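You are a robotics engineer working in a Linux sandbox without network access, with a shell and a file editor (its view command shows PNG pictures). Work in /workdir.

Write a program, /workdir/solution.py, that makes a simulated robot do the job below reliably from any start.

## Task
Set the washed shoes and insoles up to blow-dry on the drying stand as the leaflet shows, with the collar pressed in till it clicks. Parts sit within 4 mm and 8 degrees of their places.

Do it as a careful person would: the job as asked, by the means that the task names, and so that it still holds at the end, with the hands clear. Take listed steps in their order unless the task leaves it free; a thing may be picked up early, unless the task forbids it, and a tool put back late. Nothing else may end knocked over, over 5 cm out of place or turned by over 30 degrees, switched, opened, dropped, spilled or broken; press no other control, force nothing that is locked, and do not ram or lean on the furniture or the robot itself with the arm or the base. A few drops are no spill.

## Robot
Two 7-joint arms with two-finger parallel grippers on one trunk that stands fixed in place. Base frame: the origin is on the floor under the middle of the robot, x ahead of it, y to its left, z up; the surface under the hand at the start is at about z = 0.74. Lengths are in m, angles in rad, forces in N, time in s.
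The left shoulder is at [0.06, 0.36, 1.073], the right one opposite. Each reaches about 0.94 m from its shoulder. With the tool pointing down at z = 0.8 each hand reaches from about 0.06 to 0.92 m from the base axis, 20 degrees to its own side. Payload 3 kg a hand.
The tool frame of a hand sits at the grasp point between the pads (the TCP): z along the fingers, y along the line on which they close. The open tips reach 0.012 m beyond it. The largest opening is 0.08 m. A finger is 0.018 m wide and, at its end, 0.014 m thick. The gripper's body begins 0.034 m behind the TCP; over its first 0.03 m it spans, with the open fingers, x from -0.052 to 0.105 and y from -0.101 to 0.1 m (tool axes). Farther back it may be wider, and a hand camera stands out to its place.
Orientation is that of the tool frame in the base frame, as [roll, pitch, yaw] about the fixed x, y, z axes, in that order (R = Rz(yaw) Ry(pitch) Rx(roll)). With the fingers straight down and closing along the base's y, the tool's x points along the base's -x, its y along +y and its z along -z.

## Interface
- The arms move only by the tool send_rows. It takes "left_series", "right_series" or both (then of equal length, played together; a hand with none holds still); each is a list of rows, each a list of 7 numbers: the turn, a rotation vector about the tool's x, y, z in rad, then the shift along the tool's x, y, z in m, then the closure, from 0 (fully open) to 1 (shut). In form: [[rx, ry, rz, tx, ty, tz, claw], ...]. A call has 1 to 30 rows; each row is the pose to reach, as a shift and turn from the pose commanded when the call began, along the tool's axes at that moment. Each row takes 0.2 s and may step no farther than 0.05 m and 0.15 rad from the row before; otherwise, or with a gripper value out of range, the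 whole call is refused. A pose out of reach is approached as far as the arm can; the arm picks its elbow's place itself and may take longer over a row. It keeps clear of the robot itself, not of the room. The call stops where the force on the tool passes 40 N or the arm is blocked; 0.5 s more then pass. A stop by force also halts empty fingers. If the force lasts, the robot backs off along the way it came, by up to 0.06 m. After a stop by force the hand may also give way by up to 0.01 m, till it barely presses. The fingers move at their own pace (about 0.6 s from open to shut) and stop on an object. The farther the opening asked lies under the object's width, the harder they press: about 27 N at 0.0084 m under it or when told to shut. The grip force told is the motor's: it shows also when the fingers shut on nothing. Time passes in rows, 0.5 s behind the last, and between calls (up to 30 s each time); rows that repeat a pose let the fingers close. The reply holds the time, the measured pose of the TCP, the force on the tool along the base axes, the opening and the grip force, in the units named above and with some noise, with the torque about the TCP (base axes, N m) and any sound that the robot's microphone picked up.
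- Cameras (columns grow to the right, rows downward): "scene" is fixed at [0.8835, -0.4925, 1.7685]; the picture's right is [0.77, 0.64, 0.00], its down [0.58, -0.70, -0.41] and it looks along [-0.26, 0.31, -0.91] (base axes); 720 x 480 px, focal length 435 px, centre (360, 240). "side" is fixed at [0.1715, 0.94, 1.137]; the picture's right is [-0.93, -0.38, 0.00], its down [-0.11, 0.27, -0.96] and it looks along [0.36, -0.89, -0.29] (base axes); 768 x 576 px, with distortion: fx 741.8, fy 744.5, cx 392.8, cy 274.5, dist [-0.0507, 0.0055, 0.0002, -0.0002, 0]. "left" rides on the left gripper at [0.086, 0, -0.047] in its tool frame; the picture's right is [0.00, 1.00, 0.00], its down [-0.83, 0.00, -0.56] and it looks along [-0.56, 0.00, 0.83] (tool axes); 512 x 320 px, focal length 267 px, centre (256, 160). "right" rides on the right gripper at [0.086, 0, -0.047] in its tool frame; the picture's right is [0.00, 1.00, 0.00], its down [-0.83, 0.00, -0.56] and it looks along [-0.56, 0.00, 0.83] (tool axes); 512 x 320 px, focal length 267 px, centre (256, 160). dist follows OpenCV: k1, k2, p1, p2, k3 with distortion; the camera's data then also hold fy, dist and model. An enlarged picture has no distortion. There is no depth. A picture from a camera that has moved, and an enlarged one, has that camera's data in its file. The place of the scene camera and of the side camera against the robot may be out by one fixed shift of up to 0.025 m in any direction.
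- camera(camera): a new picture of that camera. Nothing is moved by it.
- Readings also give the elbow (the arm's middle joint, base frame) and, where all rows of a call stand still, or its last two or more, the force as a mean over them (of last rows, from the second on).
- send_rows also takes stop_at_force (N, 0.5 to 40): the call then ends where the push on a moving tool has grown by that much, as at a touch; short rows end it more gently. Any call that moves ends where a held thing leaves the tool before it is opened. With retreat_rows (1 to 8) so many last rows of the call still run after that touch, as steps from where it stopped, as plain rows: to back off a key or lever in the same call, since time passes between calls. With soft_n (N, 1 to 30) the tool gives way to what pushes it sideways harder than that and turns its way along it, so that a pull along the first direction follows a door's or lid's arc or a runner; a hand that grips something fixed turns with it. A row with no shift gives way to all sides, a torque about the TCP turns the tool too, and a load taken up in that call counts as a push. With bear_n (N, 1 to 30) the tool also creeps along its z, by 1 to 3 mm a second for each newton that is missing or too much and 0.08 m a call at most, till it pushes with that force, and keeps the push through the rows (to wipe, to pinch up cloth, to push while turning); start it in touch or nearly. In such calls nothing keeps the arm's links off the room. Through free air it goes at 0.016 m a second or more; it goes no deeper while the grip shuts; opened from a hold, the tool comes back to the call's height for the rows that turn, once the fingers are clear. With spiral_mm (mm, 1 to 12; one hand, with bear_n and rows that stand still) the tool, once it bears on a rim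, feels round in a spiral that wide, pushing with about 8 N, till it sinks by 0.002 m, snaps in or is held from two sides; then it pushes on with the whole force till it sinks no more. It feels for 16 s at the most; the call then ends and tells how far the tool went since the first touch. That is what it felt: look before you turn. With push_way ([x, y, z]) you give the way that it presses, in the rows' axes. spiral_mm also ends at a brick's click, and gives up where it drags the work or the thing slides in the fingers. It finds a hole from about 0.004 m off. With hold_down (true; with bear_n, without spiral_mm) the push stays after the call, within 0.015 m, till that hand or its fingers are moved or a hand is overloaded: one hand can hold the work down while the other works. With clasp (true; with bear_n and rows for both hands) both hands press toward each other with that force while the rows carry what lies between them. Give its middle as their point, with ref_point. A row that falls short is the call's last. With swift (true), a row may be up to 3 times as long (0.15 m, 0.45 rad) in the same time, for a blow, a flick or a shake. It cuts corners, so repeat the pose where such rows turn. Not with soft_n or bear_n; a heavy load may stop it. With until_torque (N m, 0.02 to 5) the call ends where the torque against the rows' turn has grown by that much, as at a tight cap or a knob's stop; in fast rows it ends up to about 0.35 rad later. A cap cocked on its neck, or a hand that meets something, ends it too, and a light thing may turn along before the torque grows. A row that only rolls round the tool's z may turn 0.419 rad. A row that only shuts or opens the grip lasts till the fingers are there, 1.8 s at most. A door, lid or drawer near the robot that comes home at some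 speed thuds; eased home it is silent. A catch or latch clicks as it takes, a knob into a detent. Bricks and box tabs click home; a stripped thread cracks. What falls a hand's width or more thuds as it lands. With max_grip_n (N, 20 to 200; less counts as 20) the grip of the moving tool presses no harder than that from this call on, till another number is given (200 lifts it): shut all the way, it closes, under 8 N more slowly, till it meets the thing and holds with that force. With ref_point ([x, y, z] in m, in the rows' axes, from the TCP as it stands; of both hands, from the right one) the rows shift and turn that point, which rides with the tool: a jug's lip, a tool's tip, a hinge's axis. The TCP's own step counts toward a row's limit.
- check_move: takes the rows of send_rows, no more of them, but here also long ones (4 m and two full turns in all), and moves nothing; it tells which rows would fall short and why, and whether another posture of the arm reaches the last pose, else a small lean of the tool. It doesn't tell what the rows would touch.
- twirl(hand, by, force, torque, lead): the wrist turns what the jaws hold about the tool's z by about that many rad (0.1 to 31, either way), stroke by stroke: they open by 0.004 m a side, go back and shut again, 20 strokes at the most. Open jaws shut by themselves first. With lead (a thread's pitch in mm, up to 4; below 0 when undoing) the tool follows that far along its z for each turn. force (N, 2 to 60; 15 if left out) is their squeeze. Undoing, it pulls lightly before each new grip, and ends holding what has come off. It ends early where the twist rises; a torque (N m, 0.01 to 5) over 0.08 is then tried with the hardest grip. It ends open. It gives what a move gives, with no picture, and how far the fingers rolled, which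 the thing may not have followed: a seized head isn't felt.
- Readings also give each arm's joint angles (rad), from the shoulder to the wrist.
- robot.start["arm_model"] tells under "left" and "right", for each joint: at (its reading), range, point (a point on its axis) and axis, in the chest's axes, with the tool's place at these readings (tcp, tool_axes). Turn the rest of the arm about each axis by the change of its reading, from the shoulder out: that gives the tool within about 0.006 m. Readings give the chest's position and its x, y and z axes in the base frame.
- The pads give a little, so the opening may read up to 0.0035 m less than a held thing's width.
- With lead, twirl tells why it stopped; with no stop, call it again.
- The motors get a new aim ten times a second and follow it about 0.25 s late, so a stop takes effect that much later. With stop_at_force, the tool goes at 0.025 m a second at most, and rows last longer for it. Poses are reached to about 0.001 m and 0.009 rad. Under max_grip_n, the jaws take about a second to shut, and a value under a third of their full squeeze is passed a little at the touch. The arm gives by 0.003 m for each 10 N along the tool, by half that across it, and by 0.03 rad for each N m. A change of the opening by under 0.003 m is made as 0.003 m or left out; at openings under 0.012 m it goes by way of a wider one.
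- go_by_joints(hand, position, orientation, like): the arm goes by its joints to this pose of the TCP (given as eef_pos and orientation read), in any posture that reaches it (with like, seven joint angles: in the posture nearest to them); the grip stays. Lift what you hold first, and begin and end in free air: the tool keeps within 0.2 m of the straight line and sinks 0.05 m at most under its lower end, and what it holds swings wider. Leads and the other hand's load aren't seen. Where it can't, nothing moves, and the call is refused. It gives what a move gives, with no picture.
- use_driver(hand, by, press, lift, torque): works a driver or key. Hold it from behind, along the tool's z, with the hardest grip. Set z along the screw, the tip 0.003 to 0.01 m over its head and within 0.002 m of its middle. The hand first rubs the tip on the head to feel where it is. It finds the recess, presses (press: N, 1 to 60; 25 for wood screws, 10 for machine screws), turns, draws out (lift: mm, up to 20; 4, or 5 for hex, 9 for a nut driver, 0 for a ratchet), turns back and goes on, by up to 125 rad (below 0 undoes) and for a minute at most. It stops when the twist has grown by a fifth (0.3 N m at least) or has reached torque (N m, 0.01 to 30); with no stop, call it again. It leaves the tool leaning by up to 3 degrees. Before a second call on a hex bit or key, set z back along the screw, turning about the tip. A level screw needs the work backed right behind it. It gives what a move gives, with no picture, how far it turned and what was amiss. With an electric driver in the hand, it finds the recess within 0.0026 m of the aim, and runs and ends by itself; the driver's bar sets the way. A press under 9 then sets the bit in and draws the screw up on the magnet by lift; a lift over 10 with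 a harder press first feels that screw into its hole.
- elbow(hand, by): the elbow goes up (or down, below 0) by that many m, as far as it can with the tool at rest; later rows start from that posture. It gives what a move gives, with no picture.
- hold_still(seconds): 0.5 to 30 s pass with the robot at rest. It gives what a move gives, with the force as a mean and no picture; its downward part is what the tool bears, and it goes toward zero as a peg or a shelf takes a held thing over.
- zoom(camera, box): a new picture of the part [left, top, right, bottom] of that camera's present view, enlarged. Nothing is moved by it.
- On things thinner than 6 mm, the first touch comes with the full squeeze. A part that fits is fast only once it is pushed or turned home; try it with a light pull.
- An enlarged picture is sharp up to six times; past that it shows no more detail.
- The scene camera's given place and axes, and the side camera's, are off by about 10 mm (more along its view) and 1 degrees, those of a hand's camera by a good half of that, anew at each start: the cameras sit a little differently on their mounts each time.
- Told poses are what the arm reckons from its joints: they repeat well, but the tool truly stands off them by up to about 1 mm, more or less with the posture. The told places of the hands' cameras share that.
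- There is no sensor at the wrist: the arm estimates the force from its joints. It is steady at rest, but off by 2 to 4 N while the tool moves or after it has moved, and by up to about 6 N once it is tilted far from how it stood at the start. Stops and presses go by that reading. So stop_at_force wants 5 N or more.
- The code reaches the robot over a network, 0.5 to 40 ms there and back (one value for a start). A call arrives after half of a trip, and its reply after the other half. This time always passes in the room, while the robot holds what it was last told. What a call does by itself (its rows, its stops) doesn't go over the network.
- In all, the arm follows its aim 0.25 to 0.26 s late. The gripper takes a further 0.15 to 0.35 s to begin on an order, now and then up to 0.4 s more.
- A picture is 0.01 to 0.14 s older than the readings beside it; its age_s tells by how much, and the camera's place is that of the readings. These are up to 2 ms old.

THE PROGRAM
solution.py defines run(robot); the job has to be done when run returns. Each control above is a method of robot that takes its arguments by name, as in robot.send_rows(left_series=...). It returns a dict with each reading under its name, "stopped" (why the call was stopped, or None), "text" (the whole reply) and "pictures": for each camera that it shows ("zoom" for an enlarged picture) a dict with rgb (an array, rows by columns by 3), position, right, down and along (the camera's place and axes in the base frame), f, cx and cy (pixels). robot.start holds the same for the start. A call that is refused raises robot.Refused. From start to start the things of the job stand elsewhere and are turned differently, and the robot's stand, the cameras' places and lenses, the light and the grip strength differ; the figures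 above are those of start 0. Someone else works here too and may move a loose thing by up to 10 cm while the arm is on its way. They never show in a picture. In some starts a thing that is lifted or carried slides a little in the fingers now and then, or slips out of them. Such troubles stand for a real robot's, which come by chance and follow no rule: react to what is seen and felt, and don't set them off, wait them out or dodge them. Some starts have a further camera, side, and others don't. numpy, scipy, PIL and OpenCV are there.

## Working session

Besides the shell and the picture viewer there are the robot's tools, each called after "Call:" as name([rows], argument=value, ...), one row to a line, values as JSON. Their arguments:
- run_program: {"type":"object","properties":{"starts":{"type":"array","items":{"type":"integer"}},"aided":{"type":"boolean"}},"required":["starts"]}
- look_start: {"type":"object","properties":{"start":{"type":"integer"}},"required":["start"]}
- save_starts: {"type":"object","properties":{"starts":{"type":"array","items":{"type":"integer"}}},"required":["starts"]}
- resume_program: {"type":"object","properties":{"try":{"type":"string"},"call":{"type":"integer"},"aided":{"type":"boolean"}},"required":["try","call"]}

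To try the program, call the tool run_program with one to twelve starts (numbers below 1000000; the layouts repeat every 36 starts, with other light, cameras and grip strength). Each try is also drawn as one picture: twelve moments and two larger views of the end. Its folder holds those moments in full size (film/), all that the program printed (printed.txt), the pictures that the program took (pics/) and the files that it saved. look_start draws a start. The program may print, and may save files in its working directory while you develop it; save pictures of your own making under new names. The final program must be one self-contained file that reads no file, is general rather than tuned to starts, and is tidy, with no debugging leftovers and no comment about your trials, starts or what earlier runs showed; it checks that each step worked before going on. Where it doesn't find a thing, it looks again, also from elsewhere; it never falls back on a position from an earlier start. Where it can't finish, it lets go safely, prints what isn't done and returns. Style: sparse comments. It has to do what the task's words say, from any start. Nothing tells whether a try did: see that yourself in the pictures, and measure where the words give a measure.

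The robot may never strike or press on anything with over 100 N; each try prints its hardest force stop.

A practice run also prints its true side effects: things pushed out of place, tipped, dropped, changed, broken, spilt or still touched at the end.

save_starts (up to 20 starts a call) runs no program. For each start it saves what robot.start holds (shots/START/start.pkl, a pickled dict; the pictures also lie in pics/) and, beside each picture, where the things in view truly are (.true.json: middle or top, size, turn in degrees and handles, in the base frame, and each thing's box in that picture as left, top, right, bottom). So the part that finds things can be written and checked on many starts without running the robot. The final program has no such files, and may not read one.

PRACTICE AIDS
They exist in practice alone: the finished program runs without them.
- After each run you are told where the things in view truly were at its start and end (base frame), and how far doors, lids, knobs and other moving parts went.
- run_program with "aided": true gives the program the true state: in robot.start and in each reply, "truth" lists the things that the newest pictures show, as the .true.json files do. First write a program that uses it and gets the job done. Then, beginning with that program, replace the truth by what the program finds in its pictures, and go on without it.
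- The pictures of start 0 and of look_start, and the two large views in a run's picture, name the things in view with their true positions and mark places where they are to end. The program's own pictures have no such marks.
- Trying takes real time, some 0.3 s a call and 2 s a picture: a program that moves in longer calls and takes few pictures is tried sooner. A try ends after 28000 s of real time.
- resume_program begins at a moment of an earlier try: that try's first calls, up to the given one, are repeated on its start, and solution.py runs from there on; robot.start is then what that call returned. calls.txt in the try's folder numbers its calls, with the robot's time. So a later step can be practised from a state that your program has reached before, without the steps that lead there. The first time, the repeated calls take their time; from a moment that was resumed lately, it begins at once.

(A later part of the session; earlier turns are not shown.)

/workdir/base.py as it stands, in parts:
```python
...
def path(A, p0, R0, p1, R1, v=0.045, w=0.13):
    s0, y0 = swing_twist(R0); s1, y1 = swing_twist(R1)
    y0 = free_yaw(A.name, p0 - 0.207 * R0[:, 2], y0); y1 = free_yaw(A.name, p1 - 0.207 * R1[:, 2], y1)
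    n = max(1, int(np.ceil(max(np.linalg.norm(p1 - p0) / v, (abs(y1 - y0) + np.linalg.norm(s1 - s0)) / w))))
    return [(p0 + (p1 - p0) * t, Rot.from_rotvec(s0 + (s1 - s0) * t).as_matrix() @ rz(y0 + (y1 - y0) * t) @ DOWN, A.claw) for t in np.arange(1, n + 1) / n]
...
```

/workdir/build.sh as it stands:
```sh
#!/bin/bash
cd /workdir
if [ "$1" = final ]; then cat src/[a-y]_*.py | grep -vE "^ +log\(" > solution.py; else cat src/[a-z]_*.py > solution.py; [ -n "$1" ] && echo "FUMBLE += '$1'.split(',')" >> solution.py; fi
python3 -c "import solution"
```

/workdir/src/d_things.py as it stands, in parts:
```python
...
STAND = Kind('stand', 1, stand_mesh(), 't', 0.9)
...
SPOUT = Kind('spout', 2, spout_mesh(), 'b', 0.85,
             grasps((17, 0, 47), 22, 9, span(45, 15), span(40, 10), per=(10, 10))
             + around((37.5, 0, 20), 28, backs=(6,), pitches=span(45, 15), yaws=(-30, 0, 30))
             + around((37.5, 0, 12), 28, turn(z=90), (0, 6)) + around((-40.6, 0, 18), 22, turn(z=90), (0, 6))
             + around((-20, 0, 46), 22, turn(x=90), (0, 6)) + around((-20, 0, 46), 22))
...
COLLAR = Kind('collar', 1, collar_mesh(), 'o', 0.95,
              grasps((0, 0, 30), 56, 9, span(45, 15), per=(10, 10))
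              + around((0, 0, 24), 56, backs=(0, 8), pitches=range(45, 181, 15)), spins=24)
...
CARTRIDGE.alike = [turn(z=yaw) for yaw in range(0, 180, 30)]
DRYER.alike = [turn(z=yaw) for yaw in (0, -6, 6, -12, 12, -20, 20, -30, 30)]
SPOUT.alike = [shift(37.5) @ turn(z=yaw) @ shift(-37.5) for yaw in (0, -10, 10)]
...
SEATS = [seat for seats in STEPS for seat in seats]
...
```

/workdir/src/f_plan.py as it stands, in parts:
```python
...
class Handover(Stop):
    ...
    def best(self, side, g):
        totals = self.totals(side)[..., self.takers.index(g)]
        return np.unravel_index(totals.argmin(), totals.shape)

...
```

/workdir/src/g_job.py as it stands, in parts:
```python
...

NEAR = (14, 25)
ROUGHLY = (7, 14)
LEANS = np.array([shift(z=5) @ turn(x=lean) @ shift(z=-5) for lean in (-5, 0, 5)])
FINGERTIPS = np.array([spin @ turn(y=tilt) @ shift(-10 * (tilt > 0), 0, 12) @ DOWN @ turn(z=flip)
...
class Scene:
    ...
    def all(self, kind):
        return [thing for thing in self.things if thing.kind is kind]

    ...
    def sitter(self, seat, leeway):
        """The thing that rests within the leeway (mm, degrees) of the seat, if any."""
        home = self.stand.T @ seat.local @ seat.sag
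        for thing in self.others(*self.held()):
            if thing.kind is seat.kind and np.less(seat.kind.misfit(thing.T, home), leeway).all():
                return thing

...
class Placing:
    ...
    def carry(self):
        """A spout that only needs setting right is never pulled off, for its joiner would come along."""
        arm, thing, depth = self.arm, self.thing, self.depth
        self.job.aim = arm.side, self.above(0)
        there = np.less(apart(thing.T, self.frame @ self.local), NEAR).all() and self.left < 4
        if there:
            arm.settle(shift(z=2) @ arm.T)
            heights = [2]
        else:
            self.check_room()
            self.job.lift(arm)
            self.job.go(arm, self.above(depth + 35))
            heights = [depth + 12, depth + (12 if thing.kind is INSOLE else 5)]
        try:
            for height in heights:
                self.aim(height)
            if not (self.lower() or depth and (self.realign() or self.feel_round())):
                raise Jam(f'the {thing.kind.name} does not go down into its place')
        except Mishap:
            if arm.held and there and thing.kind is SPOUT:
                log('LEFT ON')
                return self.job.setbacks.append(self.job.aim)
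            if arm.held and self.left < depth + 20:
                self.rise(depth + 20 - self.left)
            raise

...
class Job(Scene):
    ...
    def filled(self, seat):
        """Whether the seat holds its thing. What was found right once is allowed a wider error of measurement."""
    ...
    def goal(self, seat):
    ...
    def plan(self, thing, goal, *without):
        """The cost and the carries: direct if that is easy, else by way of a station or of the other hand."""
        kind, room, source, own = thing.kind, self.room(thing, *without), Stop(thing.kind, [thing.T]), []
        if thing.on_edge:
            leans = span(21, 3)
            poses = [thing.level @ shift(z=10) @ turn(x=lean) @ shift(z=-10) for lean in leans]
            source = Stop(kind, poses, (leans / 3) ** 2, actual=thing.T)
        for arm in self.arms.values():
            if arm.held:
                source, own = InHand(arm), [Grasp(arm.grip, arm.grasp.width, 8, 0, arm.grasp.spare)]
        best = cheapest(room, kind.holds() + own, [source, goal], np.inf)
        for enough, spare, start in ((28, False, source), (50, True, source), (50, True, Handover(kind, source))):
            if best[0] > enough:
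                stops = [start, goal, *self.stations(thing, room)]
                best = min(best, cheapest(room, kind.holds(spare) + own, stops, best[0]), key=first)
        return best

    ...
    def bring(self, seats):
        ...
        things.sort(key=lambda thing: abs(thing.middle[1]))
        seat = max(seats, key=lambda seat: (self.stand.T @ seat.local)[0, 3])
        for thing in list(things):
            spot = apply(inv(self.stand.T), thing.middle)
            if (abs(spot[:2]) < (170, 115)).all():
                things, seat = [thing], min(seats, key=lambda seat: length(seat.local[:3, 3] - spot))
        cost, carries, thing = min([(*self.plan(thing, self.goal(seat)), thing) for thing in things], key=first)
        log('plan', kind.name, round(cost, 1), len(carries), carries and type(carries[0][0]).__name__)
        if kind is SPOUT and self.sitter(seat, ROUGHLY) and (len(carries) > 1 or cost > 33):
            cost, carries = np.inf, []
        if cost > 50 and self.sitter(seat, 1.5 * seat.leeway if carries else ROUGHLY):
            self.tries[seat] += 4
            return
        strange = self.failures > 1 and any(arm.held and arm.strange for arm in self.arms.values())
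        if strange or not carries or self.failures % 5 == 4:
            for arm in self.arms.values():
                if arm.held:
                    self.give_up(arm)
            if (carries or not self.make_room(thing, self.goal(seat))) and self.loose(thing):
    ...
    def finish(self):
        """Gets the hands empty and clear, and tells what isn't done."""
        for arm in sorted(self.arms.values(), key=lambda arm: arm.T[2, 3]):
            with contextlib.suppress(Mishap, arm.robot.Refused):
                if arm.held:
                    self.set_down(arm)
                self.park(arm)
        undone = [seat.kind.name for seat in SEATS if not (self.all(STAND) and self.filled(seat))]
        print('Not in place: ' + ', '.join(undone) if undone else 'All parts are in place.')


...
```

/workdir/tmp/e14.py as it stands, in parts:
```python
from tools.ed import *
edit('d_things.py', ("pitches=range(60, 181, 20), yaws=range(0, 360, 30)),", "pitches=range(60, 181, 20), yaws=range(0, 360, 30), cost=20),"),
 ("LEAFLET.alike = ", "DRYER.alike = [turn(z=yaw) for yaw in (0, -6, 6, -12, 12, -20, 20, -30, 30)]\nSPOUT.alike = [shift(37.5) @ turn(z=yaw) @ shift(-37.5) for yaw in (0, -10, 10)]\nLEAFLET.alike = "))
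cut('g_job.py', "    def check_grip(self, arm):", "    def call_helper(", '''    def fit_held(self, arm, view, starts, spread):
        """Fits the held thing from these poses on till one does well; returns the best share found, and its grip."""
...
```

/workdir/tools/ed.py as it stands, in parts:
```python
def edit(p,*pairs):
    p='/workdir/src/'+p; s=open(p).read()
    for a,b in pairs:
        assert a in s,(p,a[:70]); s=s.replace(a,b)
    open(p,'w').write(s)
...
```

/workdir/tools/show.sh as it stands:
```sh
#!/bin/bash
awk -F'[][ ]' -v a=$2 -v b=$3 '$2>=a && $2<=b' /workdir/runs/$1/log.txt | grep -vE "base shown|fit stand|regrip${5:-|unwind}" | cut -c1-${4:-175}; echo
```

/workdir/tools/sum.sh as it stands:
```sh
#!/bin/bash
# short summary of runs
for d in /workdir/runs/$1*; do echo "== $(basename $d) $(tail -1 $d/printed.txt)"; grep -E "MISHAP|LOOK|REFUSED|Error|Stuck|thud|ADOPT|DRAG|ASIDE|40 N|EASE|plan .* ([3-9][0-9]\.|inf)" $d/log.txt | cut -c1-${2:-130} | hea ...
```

```bash
cd /workdir; cat > tmp/e1.py <<'EOF'
import sys; sys.path.insert(0,'/workdir')
from tools.ed import *
edit('g_job.py',
('''        if kind is SPOUT and self.sitter(seat, ROUGHLY) and (len(carries) > 1 or cost > 33):
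            cost, carries = np.inf, []
''',''),
('''        """The cost and the carries: direct if that is easy, else by way of a station or of the other hand."""
''','''        """The cost and the carries: direct if that is easy, else by way of a station or of the other hand.

        A spout that is on is only turned in place: if it were pulled off, its joiner would come along.
        """
'''),
('''        """A spout that only needs setting right is never pulled off, for its joiner would come along."""
''',''),
('''[source, goal], np.inf)
''','''[source, goal], np.inf)
        if kind is SPOUT and goal.seat and self.sitter(goal.seat, NEAR if best[1] else ROUGHLY):
            return best
'''),
('''        undone = [seat.kind.name for seat in SEATS if not (self.all(STAND) and self.filled(seat))]
''','''        undone = [seat.kind.name for seat in SEATS
                  if not (self.all(STAND) and self.sitter(seat, ALLOWED) and (self.clicked or seat.kind is not COLLAR))]
'''),
('''NEAR = (14, 25)
ROUGHLY = (7, 14)
''','''ALLOWED = (4, 8)
ROUGHLY = (7, 14)
NEAR = (14, 25)
'''),
)
edit('d_things.py',('(0, -6, 6, -12, 12, -20, 20, -30, 30)]','(0, -6, 6, -12, 12, -20, 20, -30, 30, -42, 42)]'))
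EOF
python3 tmp/e1.py; ./build.sh; awk 'length>120' src/[a-g]_*.py | grep -v "log("; mkdir -p bak/src15; cp src/* bak/src15/
```

```text
(no output)
```

Call:
run_program(starts=[223,210,225,226,227,228,229,230,231,232,233,234])

```text
start 223: the program ran to its end; ended at 824 s after 632 calls; force stops 0; side effects: none; picture: runs/073_start223/film.png
truly, at the start (base frame, m): drying stand middle [0.753, 0.018, 0.761], turned -91.0 degrees; washed green shoe middle [0.477, 0.273, 0.774], turned 11.0 degrees; washed insole middle [0.869, 0.342, 0.782], turned -85.0 degrees; pipe joiner middle [0.691, -0.467, 0.771], turned 16.0 degrees; air spout middle [0.7, -0.256, 0.768], turned -118.0 degrees; washed green shoe middle [0.674, 0.375, 0.774], turned 54.0 degrees; washed insole middle [0.908, 0.345, 0.782], turned -85.0 degrees; pipe joiner middle [0.56, -0.288, 0.771], turned 100.0 degrees; air spout middle [0.702, -0.346, 0.768], turned -177.0 degrees; scent cartridge middle [0.853, -0.436, 0.751], turned 152.0 degrees; travel hair dryer middle [0.842, -0.311, 0.761], turned 37.0 degrees; dryer collar middle [0.461, -0.159, 0.76], turned -56.0 degrees; wooden dryer holder middle [0.839, -0.239, 0.758], turned -90.0 degrees
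truly, at the end (base frame, m): drying stand middle [0.753, 0.018, 0.761], turned -91.0 degrees; washed green shoe middle [0.798, 0.075, 0.786], turned -91.0 degrees; washed insole middle [0.854, 0.076, 0.784], turned -91.0 degrees; pipe joiner middle [0.795, -0.05, 0.789], turned 33.0 degrees; air spout middle [0.796, -0.01, 0.822], turned -92.0 degrees; washed green shoe middle [0.71, 0.078, 0.786], turned -91.0 degrees; washed insole middle [0.651, 0.082, 0.784], turned -91.0 degrees; pipe joiner middle [0.707, -0.048, 0.789], turned 122.0 degrees; air spout middle [0.709, -0.008, 0.822], turned -93.0 degrees; travel hair dryer middle [0.748, -0.158, 0.855], turned -91.0 degrees; dryer collar middle [0.75, -0.114, 0.794], turned -52.0 degrees
All parts are in place.
real 596 robot 824 calls 632 q3 1.70

start 210: the program ran to its end; ended at 1116 s after 781 calls; force stops 0; side effects: none; picture: runs/073_start210/film.png
truly, at the start (base frame, m): drying stand middle [0.662, -0.09, 0.761], turned -93.0 degrees; washed green shoe middle [0.386, 0.125, 0.774], turned -154.0 degrees; washed insole middle [0.729, 0.241, 0.782], turned -85.0 degrees; pipe joiner middle [0.928, -0.293, 0.771], turned -167.0 degrees; air spout middle [0.505, -0.511, 0.768], turned 129.0 degrees; washed green shoe middle [0.637, 0.218, 0.774], turned -85.0 degrees; washed insole middle [0.769, 0.244, 0.782], turned -85.0 degrees; pipe joiner middle [0.442, -0.246, 0.771], turned -148.0 degrees; air spout middle [0.412, -0.144, 0.768], turned -1.0 degrees; scent cartridge middle [0.586, -0.357, 0.751], turned 10.0 degrees; travel hair dryer middle [0.718, -0.382, 0.817], turned -89.0 degrees; dryer collar middle [0.507, -0.344, 0.76], turned -177.0 degrees;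 wooden insole holder middle [0.751, 0.243, 0.76], turned -85.0 degrees; wooden dryer holder middle [0.717, -0.337, 0.758], turned -89.0 degrees; leaflet middle [0.93, -0.042, 0.873], turned -89.0 degrees
truly, at the end (base frame, m): drying stand middle [0.662, -0.09, 0.761], turned -93.0 degrees; washed green shoe middle [0.709, -0.032, 0.786], turned -94.0 degrees; washed insole middle [0.561, -0.027, 0.784], turned -93.0 degrees; pipe joiner middle [0.615, -0.155, 0.789], turned -125.0 degrees; air spout middle [0.705, -0.12, 0.822], turned -93.0 degrees; washed green shoe middle [0.621, -0.028, 0.786], turned -92.0 degrees; washed insole middle [0.765, -0.035, 0.784], turned -93.0 degrees; pipe joiner middle [0.703, -0.159, 0.789], turned -149.0 degrees; air spout middle [0.618, -0.116, 0.822], turned -94.0 degrees; scent cartridge middle [0.656, -0.223, 0.769], turned 87.0 degrees; travel hair dryer middle [0.654, -0.266, 0.855], turned -93.0 degrees; dryer collar middle [0.656, -0.222, 0.794], turned -159.0 degrees; wooden dryer holder middle [0.717, -0.337, 0.758], turned -89.0 degrees
All parts are in place.
real 795 robot 1116 calls 781 q3 1.20

start 225: the program ran to its end; ended at 1084 s after 770 calls; force stops 0; side effects: none; picture: runs/073_start225/film.png
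truly, at the start (base frame, m): drying stand middle [0.623, 0.01, 0.761], turned -90.0 degrees; washed green shoe middle [0.513, 0.317, 0.774], turned -99.0 degrees; washed insole middle [0.72, 0.304, 0.782], turned -90.0 degrees; pipe joiner middle [0.744, -0.432, 0.771], turned 26.0 degrees; air spout middle [0.644, -0.254, 0.768], turned 92.0 degrees; washed green shoe middle [0.854, 0.365, 0.774], turned 97.0 degrees; washed insole middle [0.76, 0.303, 0.782], turned -90.0 degrees; pipe joiner middle [0.466, 0.051, 0.771], turned -46.0 degrees; air spout middle [0.434, -0.227, 0.768], turned -82.0 degrees; scent cartridge middle [0.59, -0.424, 0.751], turned 175.0 degrees; travel hair dryer middle [0.733, -0.319, 0.783], turned 127.0 degrees; dryer collar middle [0.518, -0.322, 0.76], turned 58.0 degrees; wooden insole holder middle [0.742, 0.304, 0.76], turned -90.0 degrees; leaflet middle [0.916, 0.015, 0.873], turned -87.0 degrees; wooden dryer holder middle [0.747, -0.249, 0.758], turned -90.0 degrees
truly, at the end (base frame, m): drying stand middle [0.623, 0.01, 0.761], turned -90.0 degrees; washed green shoe middle [0.667, 0.07, 0.786], turned -90.0 degrees; washed insole middle [0.52, 0.071, 0.784], turned -90.0 degrees; pipe joiner middle [0.667, -0.057, 0.789], turned 61.0 degrees; air spout middle [0.58, -0.017, 0.822], turned -90.0 degrees; washed green shoe middle [0.58, 0.069, 0.786], turned -90.0 degrees; washed insole middle [0.727, 0.07, 0.784], turned -90.0 degrees; pipe joiner middle [0.58, -0.057, 0.789], turned -79.0 degrees; air spout middle [0.669, -0.018, 0.822], turned -92.0 degrees; scent cartridge middle [0.623, -0.121, 0.769], turned 90.0 degrees; travel hair dryer middle [0.624, -0.166, 0.855], turned -90.0 degrees; dryer collar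 middle [0.623, -0.122, 0.794], turned 83.0 degrees
All parts are in place.
real 730 robot 1084 calls 770 q3 0.72

start 226: the program ran to its end; ended at 1253 s after 847 calls; force stops 0; side effects: none; picture: runs/073_start226/film.png
truly, at the start (base frame, m): drying stand middle [0.677, -0.016, 0.761], turned 15.0 degrees; washed green shoe middle [0.728, 0.472, 0.774], turned 154.0 degrees; washed insole middle [0.866, 0.315, 0.782], turned -92.0 degrees; pipe joiner middle [0.518, -0.289, 0.771], turned 103.0 degrees; air spout middle [0.595, -0.438, 0.768], turned 71.0 degrees; washed green shoe middle [0.682, 0.261, 0.774], turned 120.0 degrees; washed insole middle [0.906, 0.313, 0.782], turned -92.0 degrees; pipe joiner middle [0.562, -0.241, 0.771], turned -177.0 degrees; air spout middle [0.714, -0.241, 0.768], turned 31.0 degrees; scent cartridge middle [0.685, -0.326, 0.751], turned -96.0 degrees; travel hair dryer middle [0.875, -0.322, 0.761], turned 12.0 degrees; dryer collar middle [0.813, -0.489, 0.76], turned 121.0 degrees; wooden dryer holder middle [0.889, -0.239, 0.758], turned -90.0 degrees
truly, at the end (base frame, m): drying stand middle [0.677, -0.016, 0.761], turned 15.0 degrees; washed green shoe middle [0.631, -0.075, 0.786], turned 16.0 degrees; washed insole middle [0.647, -0.132, 0.784], turned 15.0 degrees; pipe joiner middle [0.753, -0.041, 0.789], turned 117.0 degrees; air spout middle [0.692, 0.034, 0.822], turned 15.0 degrees; washed green shoe middle [0.608, 0.011, 0.786], turned 16.0 degrees; washed insole middle [0.591, 0.068, 0.784], turned 15.0 degrees; pipe joiner middle [0.73, 0.044, 0.789], turned -175.0 degrees; air spout middle [0.715, -0.052, 0.822], turned 16.0 degrees; scent cartridge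 middle [0.805, 0.019, 0.769], turned -164.0 degrees; travel hair dryer middle [0.847, 0.03, 0.855], turned 15.0 degrees; dryer collar middle [0.804, 0.019, 0.794], turned -120.0 degrees
All parts are in place.
real 785 robot 1253 calls 847 q3 0.82

start 227: the program ran to its end; ended at 851 s after 692 calls; force stops 0; side effects: none; picture: runs/073_start227/film.png
truly, at the start (base frame, m): drying stand middle [0.551, 0.076, 0.761], turned -7.0 degrees; washed green shoe middle [0.536, 0.378, 0.774], turned -126.0 degrees; washed insole middle [0.818, 0.4, 0.782], turned -90.0 degrees; pipe joiner middle [0.75, -0.331, 0.771], turned -120.0 degrees; air spout middle [0.806, 0.023, 0.768], turned -134.0 degrees; washed green shoe middle [0.733, 0.333, 0.774], turned -79.0 degrees; washed insole middle [0.858, 0.4, 0.782], turned -90.0 degrees; pipe joiner middle [0.537, -0.233, 0.771], turned -144.0 degrees; air spout middle [0.524, -0.128, 0.768], turned -176.0 degrees; scent cartridge middle [0.639, -0.166, 0.751], turned -171.0 degrees; travel hair dryer middle [0.85, -0.172, 0.817], turned -87.0 degrees; dryer collar middle [0.736, -0.19, 0.76], turned -158.0 degrees; wooden insole holder middle [0.839, 0.4, 0.76], turned -90.0 degrees; wooden dryer holder middle [0.847, -0.127, 0.758], turned -87.0 degrees
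truly, at the end (base frame, m): drying stand middle [0.551, 0.076, 0.761], turned -7.0 degrees; washed green shoe middle [0.497, 0.126, 0.786], turned -6.0 degrees; washed insole middle [0.502, 0.186, 0.784], turned -7.0 degrees; pipe joiner middle [0.623, 0.112, 0.789], turned -39.0 degrees; air spout middle [0.573, 0.028, 0.822], turned -7.0 degrees; washed green shoe middle [0.487, 0.038, 0.786], turned -9.0 degrees; washed insole middle [0.48, -0.021, 0.784], turned -7.0 degrees; pipe joiner middle [0.613, 0.024, 0.789], turned -153.0 degrees; air spout middle [0.584, 0.117, 0.822], turned -7.0 degrees; scent cartridge middle [0.682, 0.062, 0.769], turned 173.0 degrees; travel hair dryer middle [0.726, 0.056, 0.855], turned -6.0 degrees; dryer collar middle [0.682, 0.061, 0.794], turned -103.0 degrees
All parts are in place.
real 596 robot 851 calls 692 q3 0.69

start 228: the program ran to its end; ended at 740 s after 549 calls; force stops 0; side effects: none; picture: runs/073_start228/film.png
truly, at the start (base frame, m): drying stand middle [0.765, 0.013, 0.761], turned -85.0 degrees; washed green shoe middle [0.459, 0.228, 0.774], turned -28.0 degrees; washed insole middle [0.814, 0.31, 0.782], turned -90.0 degrees; pipe joiner middle [0.574, 0.115, 0.771], turned -91.0 degrees; air spout middle [0.592, -0.325, 0.768], turned -48.0 degrees; washed green shoe middle [0.643, 0.312, 0.774], turned -89.0 degrees; washed insole middle [0.854, 0.309, 0.782], turned -90.0 degrees; pipe joiner middle [0.63, -0.233, 0.771], turned 101.0 degrees; air spout middle [0.487, -0.419, 0.768], turned -57.0 degrees; scent cartridge middle [0.749, -0.208, 0.751], turned -77.0 degrees; travel hair dryer middle [0.532, -0.104, 0.761], turned -150.0 degrees; dryer collar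 middle [0.728, -0.367, 0.76], turned 41.0 degrees; wooden dryer holder middle [0.838, -0.24, 0.758], turned -90.0 degrees; wooden insole holder middle [0.835, 0.31, 0.76], turned -90.0 degrees
truly, at the end (base frame, m): drying stand middle [0.765, 0.013, 0.761], turned -85.0 degrees; washed green shoe middle [0.718, 0.07, 0.786], turned -86.0 degrees; washed insole middle [0.86, 0.081, 0.784], turned -85.0 degrees; pipe joiner middle [0.815, -0.05, 0.789], turned -141.0 degrees; air spout middle [0.81, -0.01, 0.822], turned -84.0 degrees; washed green shoe middle [0.805, 0.077, 0.786], turned -85.0 degrees; washed insole middle [0.657, 0.065, 0.784], turned -85.0 degrees; pipe joiner middle [0.728, -0.057, 0.789], turned 110.0 degrees; air spout middle [0.725, -0.018, 0.822], turned -87.0 degrees; scent cartridge middle [0.777, -0.119, 0.769], turned -85.0 degrees; travel hair dryer middle [0.781, -0.162, 0.855], turned -85.0 degrees; dryer collar middle [0.777, -0.118, 0.794], turned 83.0 degrees
All parts are in place.
real 585 robot 740 calls 549 q3 0.80

start 229: the program ran to its end; ended at 945 s after 683 calls; force stops 0; side effects: none; picture: runs/073_start229/film.png
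truly, at the start (base frame, m): drying stand middle [0.621, 0.083, 0.761], turned 7.0 degrees; washed green shoe middle [0.42, 0.351, 0.774], turned -75.0 degrees; washed insole middle [0.773, 0.367, 0.782], turned -105.0 degrees; pipe joiner middle [0.539, -0.131, 0.771], turned -124.0 degrees; air spout middle [0.524, -0.359, 0.768], turned 96.0 degrees; washed green shoe middle [0.603, 0.352, 0.774], turned -114.0 degrees; washed insole middle [0.812, 0.357, 0.782], turned -105.0 degrees; pipe joiner middle [0.564, -0.455, 0.771], turned 137.0 degrees; air spout middle [0.608, -0.209, 0.768], turned -166.0 degrees; scent cartridge middle [0.388, -0.093, 0.751], turned 48.0 degrees; travel hair dryer middle [0.747, -0.347, 0.761], turned -167.0 degrees; dryer collar middle [0.386, -0.296, 0.76], turned -144.0 degrees; wooden insole holder middle [0.794, 0.361, 0.76], turned -105.0 degrees; wooden dryer holder middle [0.738, -0.19, 0.758], turned -90.0 degrees
truly, at the end (base frame, m): drying stand middle [0.621, 0.083, 0.761], turned 7.0 degrees; washed green shoe middle [0.567, 0.032, 0.786], turned 7.0 degrees; washed insole middle [0.548, 0.179, 0.784], turned 7.0 degrees; pipe joiner middle [0.682, 0.135, 0.789], turned -72.0 degrees; air spout middle [0.654, 0.043, 0.822], turned 7.0 degrees; washed green shoe middle [0.557, 0.118, 0.786], turned 5.0 degrees; washed insole middle [0.574, -0.027, 0.784], turned 7.0 degrees; pipe joiner middle [0.693, 0.048, 0.789], turned 176.0 degrees; air spout middle [0.643, 0.13, 0.822], turned 7.0 degrees; scent cartridge middle [0.753, 0.099, 0.769], turned -173.0 degrees; travel hair dryer middle [0.796, 0.104, 0.855], turned 7.0 degrees; dryer collar middle [0.752, 0.099, 0.794], turned -128.0 degrees
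All parts are in place.
real 670 robot 945 calls 683 q3 0.65

start 230: the program ran to its end; ended at 1405 s after 963 calls; force stops 0; side effects: none; picture: runs/073_start230/film.png
truly, at the start (base frame, m): drying stand middle [0.563, -0.086, 0.761], turned -20.0 degrees; washed green shoe middle [0.494, 0.156, 0.774], turned 8.0 degrees; washed insole middle [0.721, 0.206, 0.782], turned -88.0 degrees; pipe joiner middle [0.61, -0.558, 0.771], turned -98.0 degrees; air spout middle [0.385, -0.525, 0.768], turned -176.0 degrees; washed green shoe middle [0.582, 0.318, 0.774], turned -44.0 degrees; washed insole middle [0.761, 0.207, 0.782], turned -88.0 degrees; pipe joiner middle [0.679, -0.451, 0.771], turned -70.0 degrees; air spout middle [0.644, -0.352, 0.768], turned -75.0 degrees; scent cartridge middle [0.428, -0.375, 0.751], turned -133.0 degrees; travel hair dryer middle [0.885, -0.451, 0.762], turned -63.0 degrees; dryer collar middle [0.554, -0.403, 0.76], turned 172.0 degrees; wooden insole holder middle [0.742, 0.207, 0.76], turned -88.0 degrees; leaflet middle [0.917, -0.082, 0.873], turned -88.0 degrees; wooden dryer holder middle [0.738, -0.34, 0.758], turned -90.0 degrees
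truly, at the end (base frame, m): drying stand middle [0.564, -0.086, 0.761], turned -20.0 degrees; washed green shoe middle [0.493, -0.107, 0.786], turned -21.0 degrees; washed insole middle [0.471, -0.163, 0.784], turned -20.0 degrees; pipe joiner middle [0.611, -0.151, 0.789], turned -99.0 degrees; air spout middle [0.574, -0.137, 0.822], turned -21.0 degrees; washed green shoe middle [0.523, -0.024, 0.786], turned -20.0 degrees; washed insole middle [0.543, 0.032, 0.784], turned -20.0 degrees; pipe joiner middle [0.642, -0.068, 0.789], turned 13.0 degrees; air spout middle [0.605, -0.055, 0.822], turned -20.0 degrees; scent cartridge middle [0.688, -0.133, 0.769], turned 160.0 degrees; travel hair dryer middle [0.729, -0.149, 0.855], turned -22.0 degrees; dryer collar middle [0.687, -0.132, 0.794], turned 179.0 degrees; wooden dryer holder middle [0.738, -0.34, 0.758], turned -90.0 degrees
All parts are in place.
real 898 robot 1405 calls 963 q3 0.88

start 231: the program ran to its end; ended at 746 s after 527 calls; force stops 0; side effects: none; picture: runs/073_start231/film.png
truly, at the start (base frame, m): drying stand middle [0.453, 0.021, 0.761], turned 177.0 degrees; washed green shoe middle [0.401, 0.35, 0.774], turned 95.0 degrees; washed insole middle [0.733, 0.288, 0.782], turned -94.0 degrees; pipe joiner middle [0.509, -0.231, 0.771], turned 119.0 degrees; air spout middle [0.414, -0.3, 0.768], turned -97.0 degrees; washed green shoe middle [0.609, 0.306, 0.774], turned -82.0 degrees; washed insole middle [0.773, 0.285, 0.782], turned -94.0 degrees; pipe joiner middle [0.742, -0.066, 0.771], turned -152.0 degrees; air spout middle [0.61, -0.165, 0.768], turned -152.0 degrees; scent cartridge middle [0.659, -0.415, 0.751], turned 145.0 degrees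; travel hair dryer middle [0.83, -0.287, 0.761], turned 125.0 degrees; dryer collar middle [0.569, -0.327, 0.76], turned 154.0 degrees; wooden insole holder middle [0.755, 0.287, 0.76], turned -94.0 degrees; leaflet middle [0.92, 0.016, 0.873], turned -88.0 degrees; wooden dryer holder middle [0.738, -0.24, 0.758], turned -90.0 degrees
truly, at the end (base frame, m): drying stand middle [0.453, 0.021, 0.761], turned 177.0 degrees; washed green shoe middle [0.511, -0.025, 0.786], turned 178.0 degrees; washed insole middle [0.51, -0.086, 0.784], turned 177.0 degrees; pipe joiner middle [0.388, 0.068, 0.789], turned -173.0 degrees; air spout middle [0.423, -0.022, 0.822], turned 178.0 degrees; washed green shoe middle [0.513, 0.062, 0.786], turned 177.0 degrees; washed insole middle [0.518, 0.122, 0.784], turned 177.0 degrees; pipe joiner middle [0.384, -0.021, 0.789], turned -107.0 degrees; air spout middle [0.428, 0.067, 0.822], turned 179.0 degrees; scent cartridge middle [0.322, 0.026, 0.769], turned -3.0 degrees; travel hair dryer middle [0.277, 0.029, 0.855], turned 177.0 degrees; dryer collar middle [0.322, 0.027, 0.794], turned -163.0 degrees
All parts are in place.
real 628 robot 746 calls 527 q3 0.56

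start 232: the program ran to its end; ended at 1605 s after 1035 calls; force stops 0; side effects: none; picture: runs/073_start232/film.png
truly, at the start (base frame, m): drying stand middle [0.642, -0.113, 0.761], turned 175.0 degrees; washed green shoe middle [0.522, 0.156, 0.774], turned 39.0 degrees; washed insole middle [0.82, 0.207, 0.782], turned -88.0 degrees; pipe joiner middle [0.753, -0.321, 0.771], turned -90.0 degrees; air spout middle [0.523, -0.327, 0.768], turned 61.0 degrees; washed green shoe middle [0.697, 0.285, 0.774], turned -88.0 degrees; washed insole middle [0.86, 0.209, 0.782], turned -88.0 degrees; pipe joiner middle [0.813, -0.425, 0.771], turned -36.0 degrees; air spout middle [0.658, -0.304, 0.768], turned 24.0 degrees; scent cartridge middle [0.668, -0.545, 0.751], turned 75.0 degrees; travel hair dryer middle [0.859, -0.524, 0.762], turned -55.0 degrees; dryer collar middle [0.655, -0.445, 0.76], turned -35.0 degrees; wooden insole holder middle [0.841, 0.208, 0.76], turned -88.0 degrees
truly, at the end (base frame, m): drying stand middle [0.642, -0.113, 0.761], turned 175.0 degrees; washed green shoe middle [0.705, -0.074, 0.786], turned 175.0 degrees; washed insole middle [0.699, -0.013, 0.784], turned 175.0 degrees; pipe joiner middle [0.579, -0.063, 0.789], turned -98.0 degrees; air spout middle [0.618, -0.066, 0.822], turned 175.0 degrees; washed green shoe middle [0.698, -0.162, 0.786], turned 175.0 degrees; washed insole middle [0.692, -0.217, 0.784], turned 175.0 degrees; pipe joiner middle [0.571, -0.151, 0.789], turned -25.0 degrees; air spout middle [0.61, -0.152, 0.822], turned 178.0 degrees; scent cartridge middle [0.51, -0.102, 0.769], turned -5.0 degrees; travel hair dryer middle [0.499, -0.312, 0.761], turned -72.0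 degrees; dryer collar middle [0.511, -0.102, 0.794], turned -61.0 degrees; wooden dryer holder middle [0.838, -0.34, 0.758], turned -90.0 degrees
Cannot go on: the right arm did not get there: out of reach
Not in place: spout, spout, dryer
real 1054 robot 1605 calls 1035 q3 0.77

start 233: the program ran to its end; ended at 834 s after 638 calls; force stops 0; side effects: none; picture: runs/073_start233/film.png
truly, at the start (base frame, m): drying stand middle [0.609, 0.018, 0.761], turned -93.0 degrees; washed green shoe middle [0.336, 0.065, 0.774], turned -79.0 degrees; washed insole middle [0.753, 0.349, 0.782], turned -89.0 degrees; pipe joiner middle [0.77, -0.127, 0.771], turned -130.0 degrees; air spout middle [0.569, -0.237, 0.768], turned -100.0 degrees; washed green shoe middle [0.651, 0.311, 0.774], turned -117.0 degrees; washed insole middle [0.793, 0.349, 0.782], turned -89.0 degrees; pipe joiner middle [0.509, -0.209, 0.771], turned 28.0 degrees; air spout middle [0.396, -0.117, 0.768], turned 0.0 degrees; scent cartridge middle [0.385, -0.276, 0.751], turned -167.0 degrees; travel hair dryer middle [0.753, -0.408, 0.761], turned -160.0 degrees; dryer collar middle [0.552, -0.463, 0.76], turned 127.0 degrees; wooden dryer holder middle [0.701, -0.301, 0.758], turned -90.0 degrees; wooden insole holder middle [0.775, 0.349, 0.76], turned -89.0 degrees; leaflet middle [0.925, -0.006, 0.873], turned -91.0 degrees
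truly, at the end (base frame, m): drying stand middle [0.609, 0.018, 0.761], turned -93.0 degrees; washed green shoe middle [0.657, 0.076, 0.786], turned -93.0 degrees; washed insole middle [0.509, 0.084, 0.784], turned -93.0 degrees; pipe joiner middle [0.561, -0.046, 0.789], turned -105.0 degrees; air spout middle [0.652, -0.013, 0.822], turned -94.0 degrees; washed green shoe middle [0.569, 0.08, 0.786], turned -93.0 degrees; washed insole middle [0.716, 0.073, 0.784], turned -93.0 degrees; pipe joiner middle [0.649, -0.052, 0.789], turned 37.0 degrees; air spout middle [0.564, -0.007, 0.822], turned -94.0 degrees; scent cartridge middle [0.602, -0.113, 0.769], turned -93.0 degrees; travel hair dryer middle [0.598, -0.158, 0.855], turned -94.0 degrees; dryer collar middle [0.601, -0.114, 0.794], turned 169.0 degrees; wooden dryer holder middle [0.701, -0.301, 0.758], turned -90.0 degrees
All parts are in place.
real 573 robot 834 calls 638 q3 0.75

start 234: the program ran to its end; ended at 744 s after 559 calls; force stops 0; side effects: none; picture: runs/073_start234/film.png
truly, at the start (base frame, m): drying stand middle [0.596, -0.043, 0.761], turned -91.0 degrees; washed green shoe middle [0.461, 0.257, 0.774], turned -72.0 degrees; washed insole middle [0.716, 0.265, 0.782], turned -90.0 degrees; pipe joiner middle [0.73, -0.448, 0.771], turned 3.0 degrees; air spout middle [0.543, -0.396, 0.768], turned 174.0 degrees; washed green shoe middle [0.604, 0.24, 0.774], turned -85.0 degrees; washed insole middle [0.756, 0.265, 0.782], turned -90.0 degrees; pipe joiner middle [0.42, 0.036, 0.771], turned -117.0 degrees; air spout middle [0.681, -0.535, 0.768], turned 155.0 degrees; scent cartridge middle [0.342, -0.159, 0.751], turned 88.0 degrees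; travel hair dryer middle [0.907, -0.337, 0.761], turned 47.0 degrees; dryer collar middle [0.416, -0.42, 0.76], turned 88.0 degrees; wooden insole holder middle [0.738, 0.265, 0.76], turned -90.0 degrees; leaflet middle [0.91, 0.004, 0.873], turned -94.0 degrees; wooden dryer holder middle [0.755, -0.342, 0.758], turned -71.0 degrees
truly, at the end (base frame, m): drying stand middle [0.596, -0.043, 0.761], turned -91.0 degrees; washed green shoe middle [0.641, 0.016, 0.786], turned -91.0 degrees; washed insole middle [0.493, 0.018, 0.784], turned -91.0 degrees; pipe joiner middle [0.55, -0.109, 0.789], turned 32.0 degrees; air spout middle [0.64, -0.072, 0.822], turned -93.0 degrees; washed green shoe middle [0.553, 0.016, 0.786], turned -91.0 degrees; washed insole middle [0.701, 0.015, 0.784], turned -91.0 degrees; pipe joiner middle [0.638, -0.111, 0.789], turned -138.0 degrees; air spout middle [0.552, -0.07, 0.822], turned -92.0 degrees; scent cartridge middle [0.592, -0.176, 0.769], turned 88.0 degrees; travel hair dryer middle [0.591, -0.22, 0.855], turned -91.0 degrees; dryer collar middle [0.592, -0.175, 0.794], turned 121.0 degrees
All parts are in place.
real 518 robot 744 calls 559 q3 0.81
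```

```bash
cd /workdir; tools/sum.sh 073 140 14; grep -nE "plan " runs/073_start232/log.txt | cut -c1-100 | tail -32
```

```text
== 073_start210 real 795 robot 1116 calls 781 q3 1.20
[291 383s] plan joiner inf 0 []
[291 383s] ASIDE joiner [ 929. -293.   31.] inf 0
[291 383s] ASIDE dryer [ 717. -383.   78.] 45.1 1
[322 464s] ASIDE dryer [536. -41. 167.] 12.4 1
[344 501s] MISHAP there is no way to bring the joiner to its place
[418 620s] plan joiner 48.1 1 Stop
== 073_start223 real 596 robot 824 calls 632 q3 1.70
[115 162s] ADOPT
[121 166s] ADOPT
[134 184s] ADOPT
[170 221s] plan insole 37.0 1 Stop
[210 272s] plan insole 44.0 1 Stop
[356 446s] ADOPT
[401 500s] plan cartridge 33.5 1 Stop
[419 523s] ADOPT
== 073_start225 real 730 robot 1084 calls 770 q3 0.72
[193 264s] MISHAP the insole slipped out of the fingers
[398 544s] ADOPT
[429 584s] MISHAP the cartridge is not well between the fingers
[563 756s] plan dryer 46.4 3 Stop
[566 764s] plan dryer 48.6 1 Handover
[570 773s] plan dryer 56.1 1 Handover
[589 797s] ADOPT
[628 854s] MISHAP the dryer is not where it was
== 073_start226 real 785 robot 1253 calls 847 q3 0.82
[64 108s] MISHAP the shoe is not where it was
[114 187s] ADOPT
[126 204s] ADOPT
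[219 326s] plan insole 43.9 1 Stop
[234 349s] MISHAP the hand met something on its way to the insole
[268 409s] plan insole 47.0 1 Stop
[281 431s] MISHAP the insole is not well between the fingers
[317 495s] plan insole 50.2 1 Stop
[501 722s] plan cartridge 41.3 2 Stop
[613 869s] plan dryer 45.5 1 Handover
[714 1054s] MISHAP the insole is not where it was
== 073_start227 real 596 robot 851 calls 692 q3 0.69
[167 206s] ADOPT
[187 226s] ADOPT
[384 459s] MISHAP the joiner slipped out of the fingers
[498 603s] ADOPT
[570 693s] ADOPT
[638 771s] ADOPT
== 073_start228 real 585 robot 740 calls 549 q3 0.80
[127 174s] plan insole 34.6 1 Stop
== 073_start229 real 670 robot 945 calls 683 q3 0.65
[122 165s] ADOPT
[125 167s] ADOPT
[336 430s] ADOPT
[425 552s] ADOPT
[490 634s] plan dryer 42.6 1 Handover
== 073_start230 real 898 robot 1405 calls 963 q3 0.88
[135 186s] MISHAP the insole slipped out of the fingers
[382 518s] MISHAP the spout slipped out of the fingers
[408 560s] plan spout inf 0 []
[408 560s] ASIDE spout [ 404. -384.   12.] 36.4 1
[420 583s] MISHAP the hand met something on its way to the spout
[448 630s] plan spout inf 0 []
[448 630s] ASIDE spout [ 404. -384.   12.] 43.0 1
[462 654s] MISHAP the hand met something on its way to the spout
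[493 706s] plan spout inf 0 []
[493 706s] ASIDE spout [ 404. -384.   13.] 50.3 1
[506 729s] MISHAP the hand met something on its way to the spout
[534 776s] plan spout inf 0 []
[534 776s] ASIDE spout [ 404. -384.   12.] inf 0
[534 776s] ASIDE cartridge [ 429. -375.   11.] 26.7 1
== 073_start231 real 628 robot 746 calls 527 q3 0.56
[398 531s] ADOPT
[449 591s] plan dryer 42.0 1 Handover
== 073_start232 real 1054 robot 1605 calls 1035 q3 0.77
[99 171s] MISHAP the shoe is not where it was
[247 377s] plan insole 41.6 1 Stop
[412 594s] MISHAP the spout slipped out of the fingers
[440 644s] plan spout 40.8 1 Handover
[569 830s] plan dryer 31.5 2 Stop
[583 854s] MISHAP the dryer slipped out of the fingers
[684 1026s] ADOPT
[692 1035s] ADOPT
[699 1045s] ADOPT
[704 1051s] ADOPT
[708 1056s] ADOPT
[712 1079s] MISHAP the dryer does not go down into its place
[732 1120s] MISHAP the dryer slipped out of the fingers
[822 1267s] MISHAP the insole does not go down into its place
== 073_start233 real 573 robot 834 calls 638 q3 0.75
== 073_start234 real 518 robot 744 calls 559 q3 0.81
[425 542s] plan dryer 47.0 3 Stop
32:[93 160s] plan shoe 12.2 1 Stop
55:[130 225s] plan shoe 12.3 1 Stop
75:[169 276s] plan shoe 18.4 1 Stop
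94:[208 326s] plan insole 17.5 1 Stop
115:[247 377s] plan insole 41.6 1 Stop
138:[291 442s] plan joiner 12.1 1 Stop
158:[329 494s] plan joiner 12.0 1 Stop
177:[363 535s] plan spout 12.2 1 Stop
196:[398 576s] plan spout 13.5 1 Stop
226:[440 644s] plan spout 40.8 1 Handover
237:[475 710s] plan spout 12.1 1 InHand
250:[496 735s] plan cartridge 24.3 1 Stop
269:[535 788s] plan collar 12.2 1 Stop
288:[569 830s] plan dryer 31.5 2 Stop
312:[614 903s] plan dryer 29.2 2 Stop
342:[663 992s] plan dryer 12.3 1 Stop
382:[726 1103s] plan dryer 17.8 1 InHand
410:[766 1179s] plan insole 18.8 1 Stop
415:[776 1205s] plan insole 24.3 1 Stop
450:[835 1286s] plan insole 15.1 1 InHand
480:[881 1364s] plan insole 26.8 1 Stop
501:[917 1424s] plan spout 12.3 1 Stop
519:[947 1460s] plan dryer 33.1 2 Stop
529:[966 1494s] plan dryer 31.3 2 InHand
533:[967 1498s] plan dryer 32.1 2 InHand
537:[968 1501s] plan dryer 37.4 2 InHand
541:[969 1504s] plan dryer 38.7 2 InHand
590:[999 1554s] plan shoe inf 0 []
591:[999 1554s] plan spout 12.2 1 Stop
624:[1012 1573s] plan spout 12.3 1 Stop
```

```bash
cd /workdir; tools/show.sh 073_start232 663 835 185 | grep -vE " fit (shoe|spout|collar|leaflet|dryer holder|insole rack)" | head -110
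```

```text
[663 992s]  fit dryer 2 q 0.82 [ 510.1 -100.9   47.3    0.3    2.    10.8] moved 1.1 1.0
[663 992s] placed [   0.9   -0.1    0.7    0.8    3.8 -164. ] [ 88. 164.] 
[663 992s] plan dryer 12.3 1 Stop
[665 998s] TAKE right dryer grasp [  0.   0. 112.   0.   0. -20.] opening 76.4 tool [ 514.2 -100.8  159.2   -0.4    2.    -9.2]
[669 1006s]  fit dryer 1 q 0.85 [ 510.6 -100.9   47.3    0.3    2.    10.9] moved 0.4 0.1
[671 1008s]  fit dryer 1 q 0.89 [ 511.1 -100.9   47.3    0.3    2.    11. ] moved 0.5 0.1
[677 1016s]   open right 0 -> gap 55.4 F [0.3 0.4 1.1] q [0.45 0.21 0.07 2.29 0.01 0.68 0.66]
[678 1016s]  grip dryer q 0.98 delta [-0.1 -0.  -0.9  0.3 -0.3  0.1]
[678 1016s] PUT [ 511.  -101.1   46.     0.     0.   174.8] tool [ 511.1 -101.2  157.     0.3    0.3  154.9] F [0.3 0.4 1.1]
[684 1026s] ADOPT
[686 1029s] across dryer 0.72 [-1.6  0.   2.5  0.   0.7 -0. ] 
[692 1035s] ADOPT
[693 1035s] across dryer 0.71 [-0.  -0.   0.  -0.  -0.3 -0. ] 
[698 1045s]   rows {'stop_at_force': 6} F [ 0.5  0.4 -2.2] gap 0.0529 STOP stopped in row 9 (right hand): FORCE []
[698 1045s] touch: left 28.7
[699 1045s] ADOPT
[700 1045s] across dryer 0.67 [-0.7  0.   0.3  0.  -0.3 -0. ] 
[701 1050s]   rows {'bear_n': 9, 'soft_n': 5} F [-0.8 -0.1  5.3] gap 0.0529 STOP  []
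[701 1050s] bear: left 28.1 off [-0.8 -0.7  0.1 -0.4  1.4 -0.3]
[704 1051s] ADOPT
[705 1051s] across dryer 0.67 [-0.6  0.   0.2  0.  -0.2 -0. ] 
[707 1056s]   rows {'stop_at_force': 6} F [ 0.4 -0.5 -2.9] gap 0.0529 STOP stopped in row 4 (right hand): FORCE []
[707 1056s] touch: left 28.5
[708 1056s] ADOPT
[709 1056s] across dryer 0.67 [-0.3 -0.   0.2  0.  -0.3 -0. ] 
[710 1061s]   rows {'bear_n': 9, 'soft_n': 5} F [-1.8 -1.   7. ] gap 0.0529 STOP  []
[710 1061s] bear: left 28.7 off [ 0.8 -0.4 -0.1 -0.1  1.3  0.3]
[711 1078s]   SPIRAL ['the right tool went since the first touch: [0.0011, 0.0022, 0.0004]']
[711 1078s]   rows {'bear_n': 9, 'spiral_mm': 3} F [-2.7 -2.5  7.6] gap 0.0529 STOP  []
[711 1078s] spiral: left 29.0 off [ 0.8 -2.9 -0.1 -0.4  1.4 -0.7]
[712 1079s] MISHAP the dryer does not go down into its place
[726 1103s] plan dryer 17.8 1 InHand
[728 1110s] PUT [ 511.3 -101.1   46.     0.     0.   175.1] tool [ 513.9 -102.1  177.6    0.3   -6.5  155.2] F [-0.1 -0.3 -2.1]
[732 1120s]   rows {} F [-0.5 -1.2  0.8] gap 0.0 STOP stopped in row 7 (right hand): the held thing left the tool; the commanded pose is now the measured one []
[732 1120s] MISHAP the dryer slipped out of the fingers
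[745 1138s]  fit insole 2 q 0.82 [711.3 -31.1  14.1  26.1  -0.9 179.6] moved 14.6 22.0
[745 1138s]  fit insole 2 q 0.87 [ 693.4 -219.5   12.1    4.4   -0.   174.8] moved 0.8 0.4
[745 1138s] find dryer 1.41 [ 489.1 -146.6   78.   116.2    9.6 -125.1]
[756 1161s] find dryer 1.22 [ 489.3 -147.4   79.2  116.8    9.7 -125.3]
[766 1179s]  fit insole 2 q 0.60 [711.3 -31.8  15.7  26.1  -1.  179.2] moved 1.8 4.9
[766 1179s]  fit insole 2 q 0.80 [711.5 -30.1  15.1  20.7  -0.5 178. ] moved 1.8 5.6
[766 1179s]  fit insole 3 q 0.73 [ 692.3 -219.5   12.1    4.3   -0.   174.9] moved 0.7 0.3
[766 1179s] plan insole 18.8 1 Stop
[772 1198s] TAKE left insole grasp [10.  0. 39.  0.  0.  0.] opening 11 tool [702.3 -15.9  51.7  20.7  -0.5 178. ]
[776 1205s]  fit insole 1 q 0.53 [710.6 -29.8  15.1  20.7  -0.5 177.6] moved 0.9 0.4
[776 1205s]  fit insole 1 q 0.63 [798.9 -41.2  15.1  20.7  -0.5 176. ] moved 95.6 1.7
[776 1205s] plan insole 24.3 1 Stop
[776 1205s] TAKE left insole grasp [ 30.   0.  48.   0.  15. 180.] opening 11 tool [702.4 -18.1  60.3 -21.4  14.5  -9.2]
[781 1216s]  fit insole 1 q 0.59 [729.5 -35.8  15.1  20.7  -0.5 178.3] moved 1.8 2.1
[781 1216s]  fit insole 1 q 0.64 [725.2 -35.   15.1  20.7  -0.5 178.8] moved 0.9 0.5
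[783 1218s]  fit insole 1 q 0.64 [728.7 -34.8  15.1  20.7  -0.5 179.2] moved 1.0 0.6
[785 1219s]  fit insole 1 q 0.62 [ 723.2  -33.5   15.1   20.7   -0.5 -179.7] moved 1.2 0.9
[785 1219s]  fit insole 1 q 0.67 [ 729.8  -32.3   15.1   20.7   -0.5 -178.6] moved 6.8 1.1
[787 1220s]  fit insole 1 q 0.60 [ 733.6  -32.7   15.1   20.7   -0.5 -178.8] moved 3.8 0.3
[792 1227s]   rows {'stop_at_force': 9} F [2.6 1.1 3.3] gap 0.0115 STOP stopped in row 12 (left hand): FORCE []
[793 1228s]   open left 0 -> gap 7.6 F [1.1 9.4 3.7] q [0.41 1.04 0.04 1.14 0.44 1.1  0.16]
[794 1228s]  grip insole q 0.60 delta [ 0.  -1.7  0.   0.   0.  -0. ]
[794 1228s] PUT [711.7 -17.   18.8   9.    0.  175. ] tool [683.3  -4.9  68.2  -9.3  14.8  -7.4] F [1.1 9.4 3.7]
[802 1239s] across insole 0.43 [14.4  0.   6.  -0.  -3.5 -0. ] 
[809 1247s] across insole 0.58 [-3.2  0.  17.6  0.  25.9  0. ] 
[814 1258s]   rows {'stop_at_force': 6} F [2.3 0.5 1.6] gap 0.0036 STOP stopped in row 15 (left hand): FORCE []
[814 1258s] touch: left 16.1
[816 1258s] across insole 0.61 [-7.7  0.  26.1  0.  11.3 -0. ] 
[819 1258s] across insole 0.68 [-22.1   0.    2.5   0.    0.4   0. ] 
[821 1266s] touch: left -6.3
[822 1267s] MISHAP the insole does not go down into its place
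[835 1286s] plan insole 15.1 1 InHand
```

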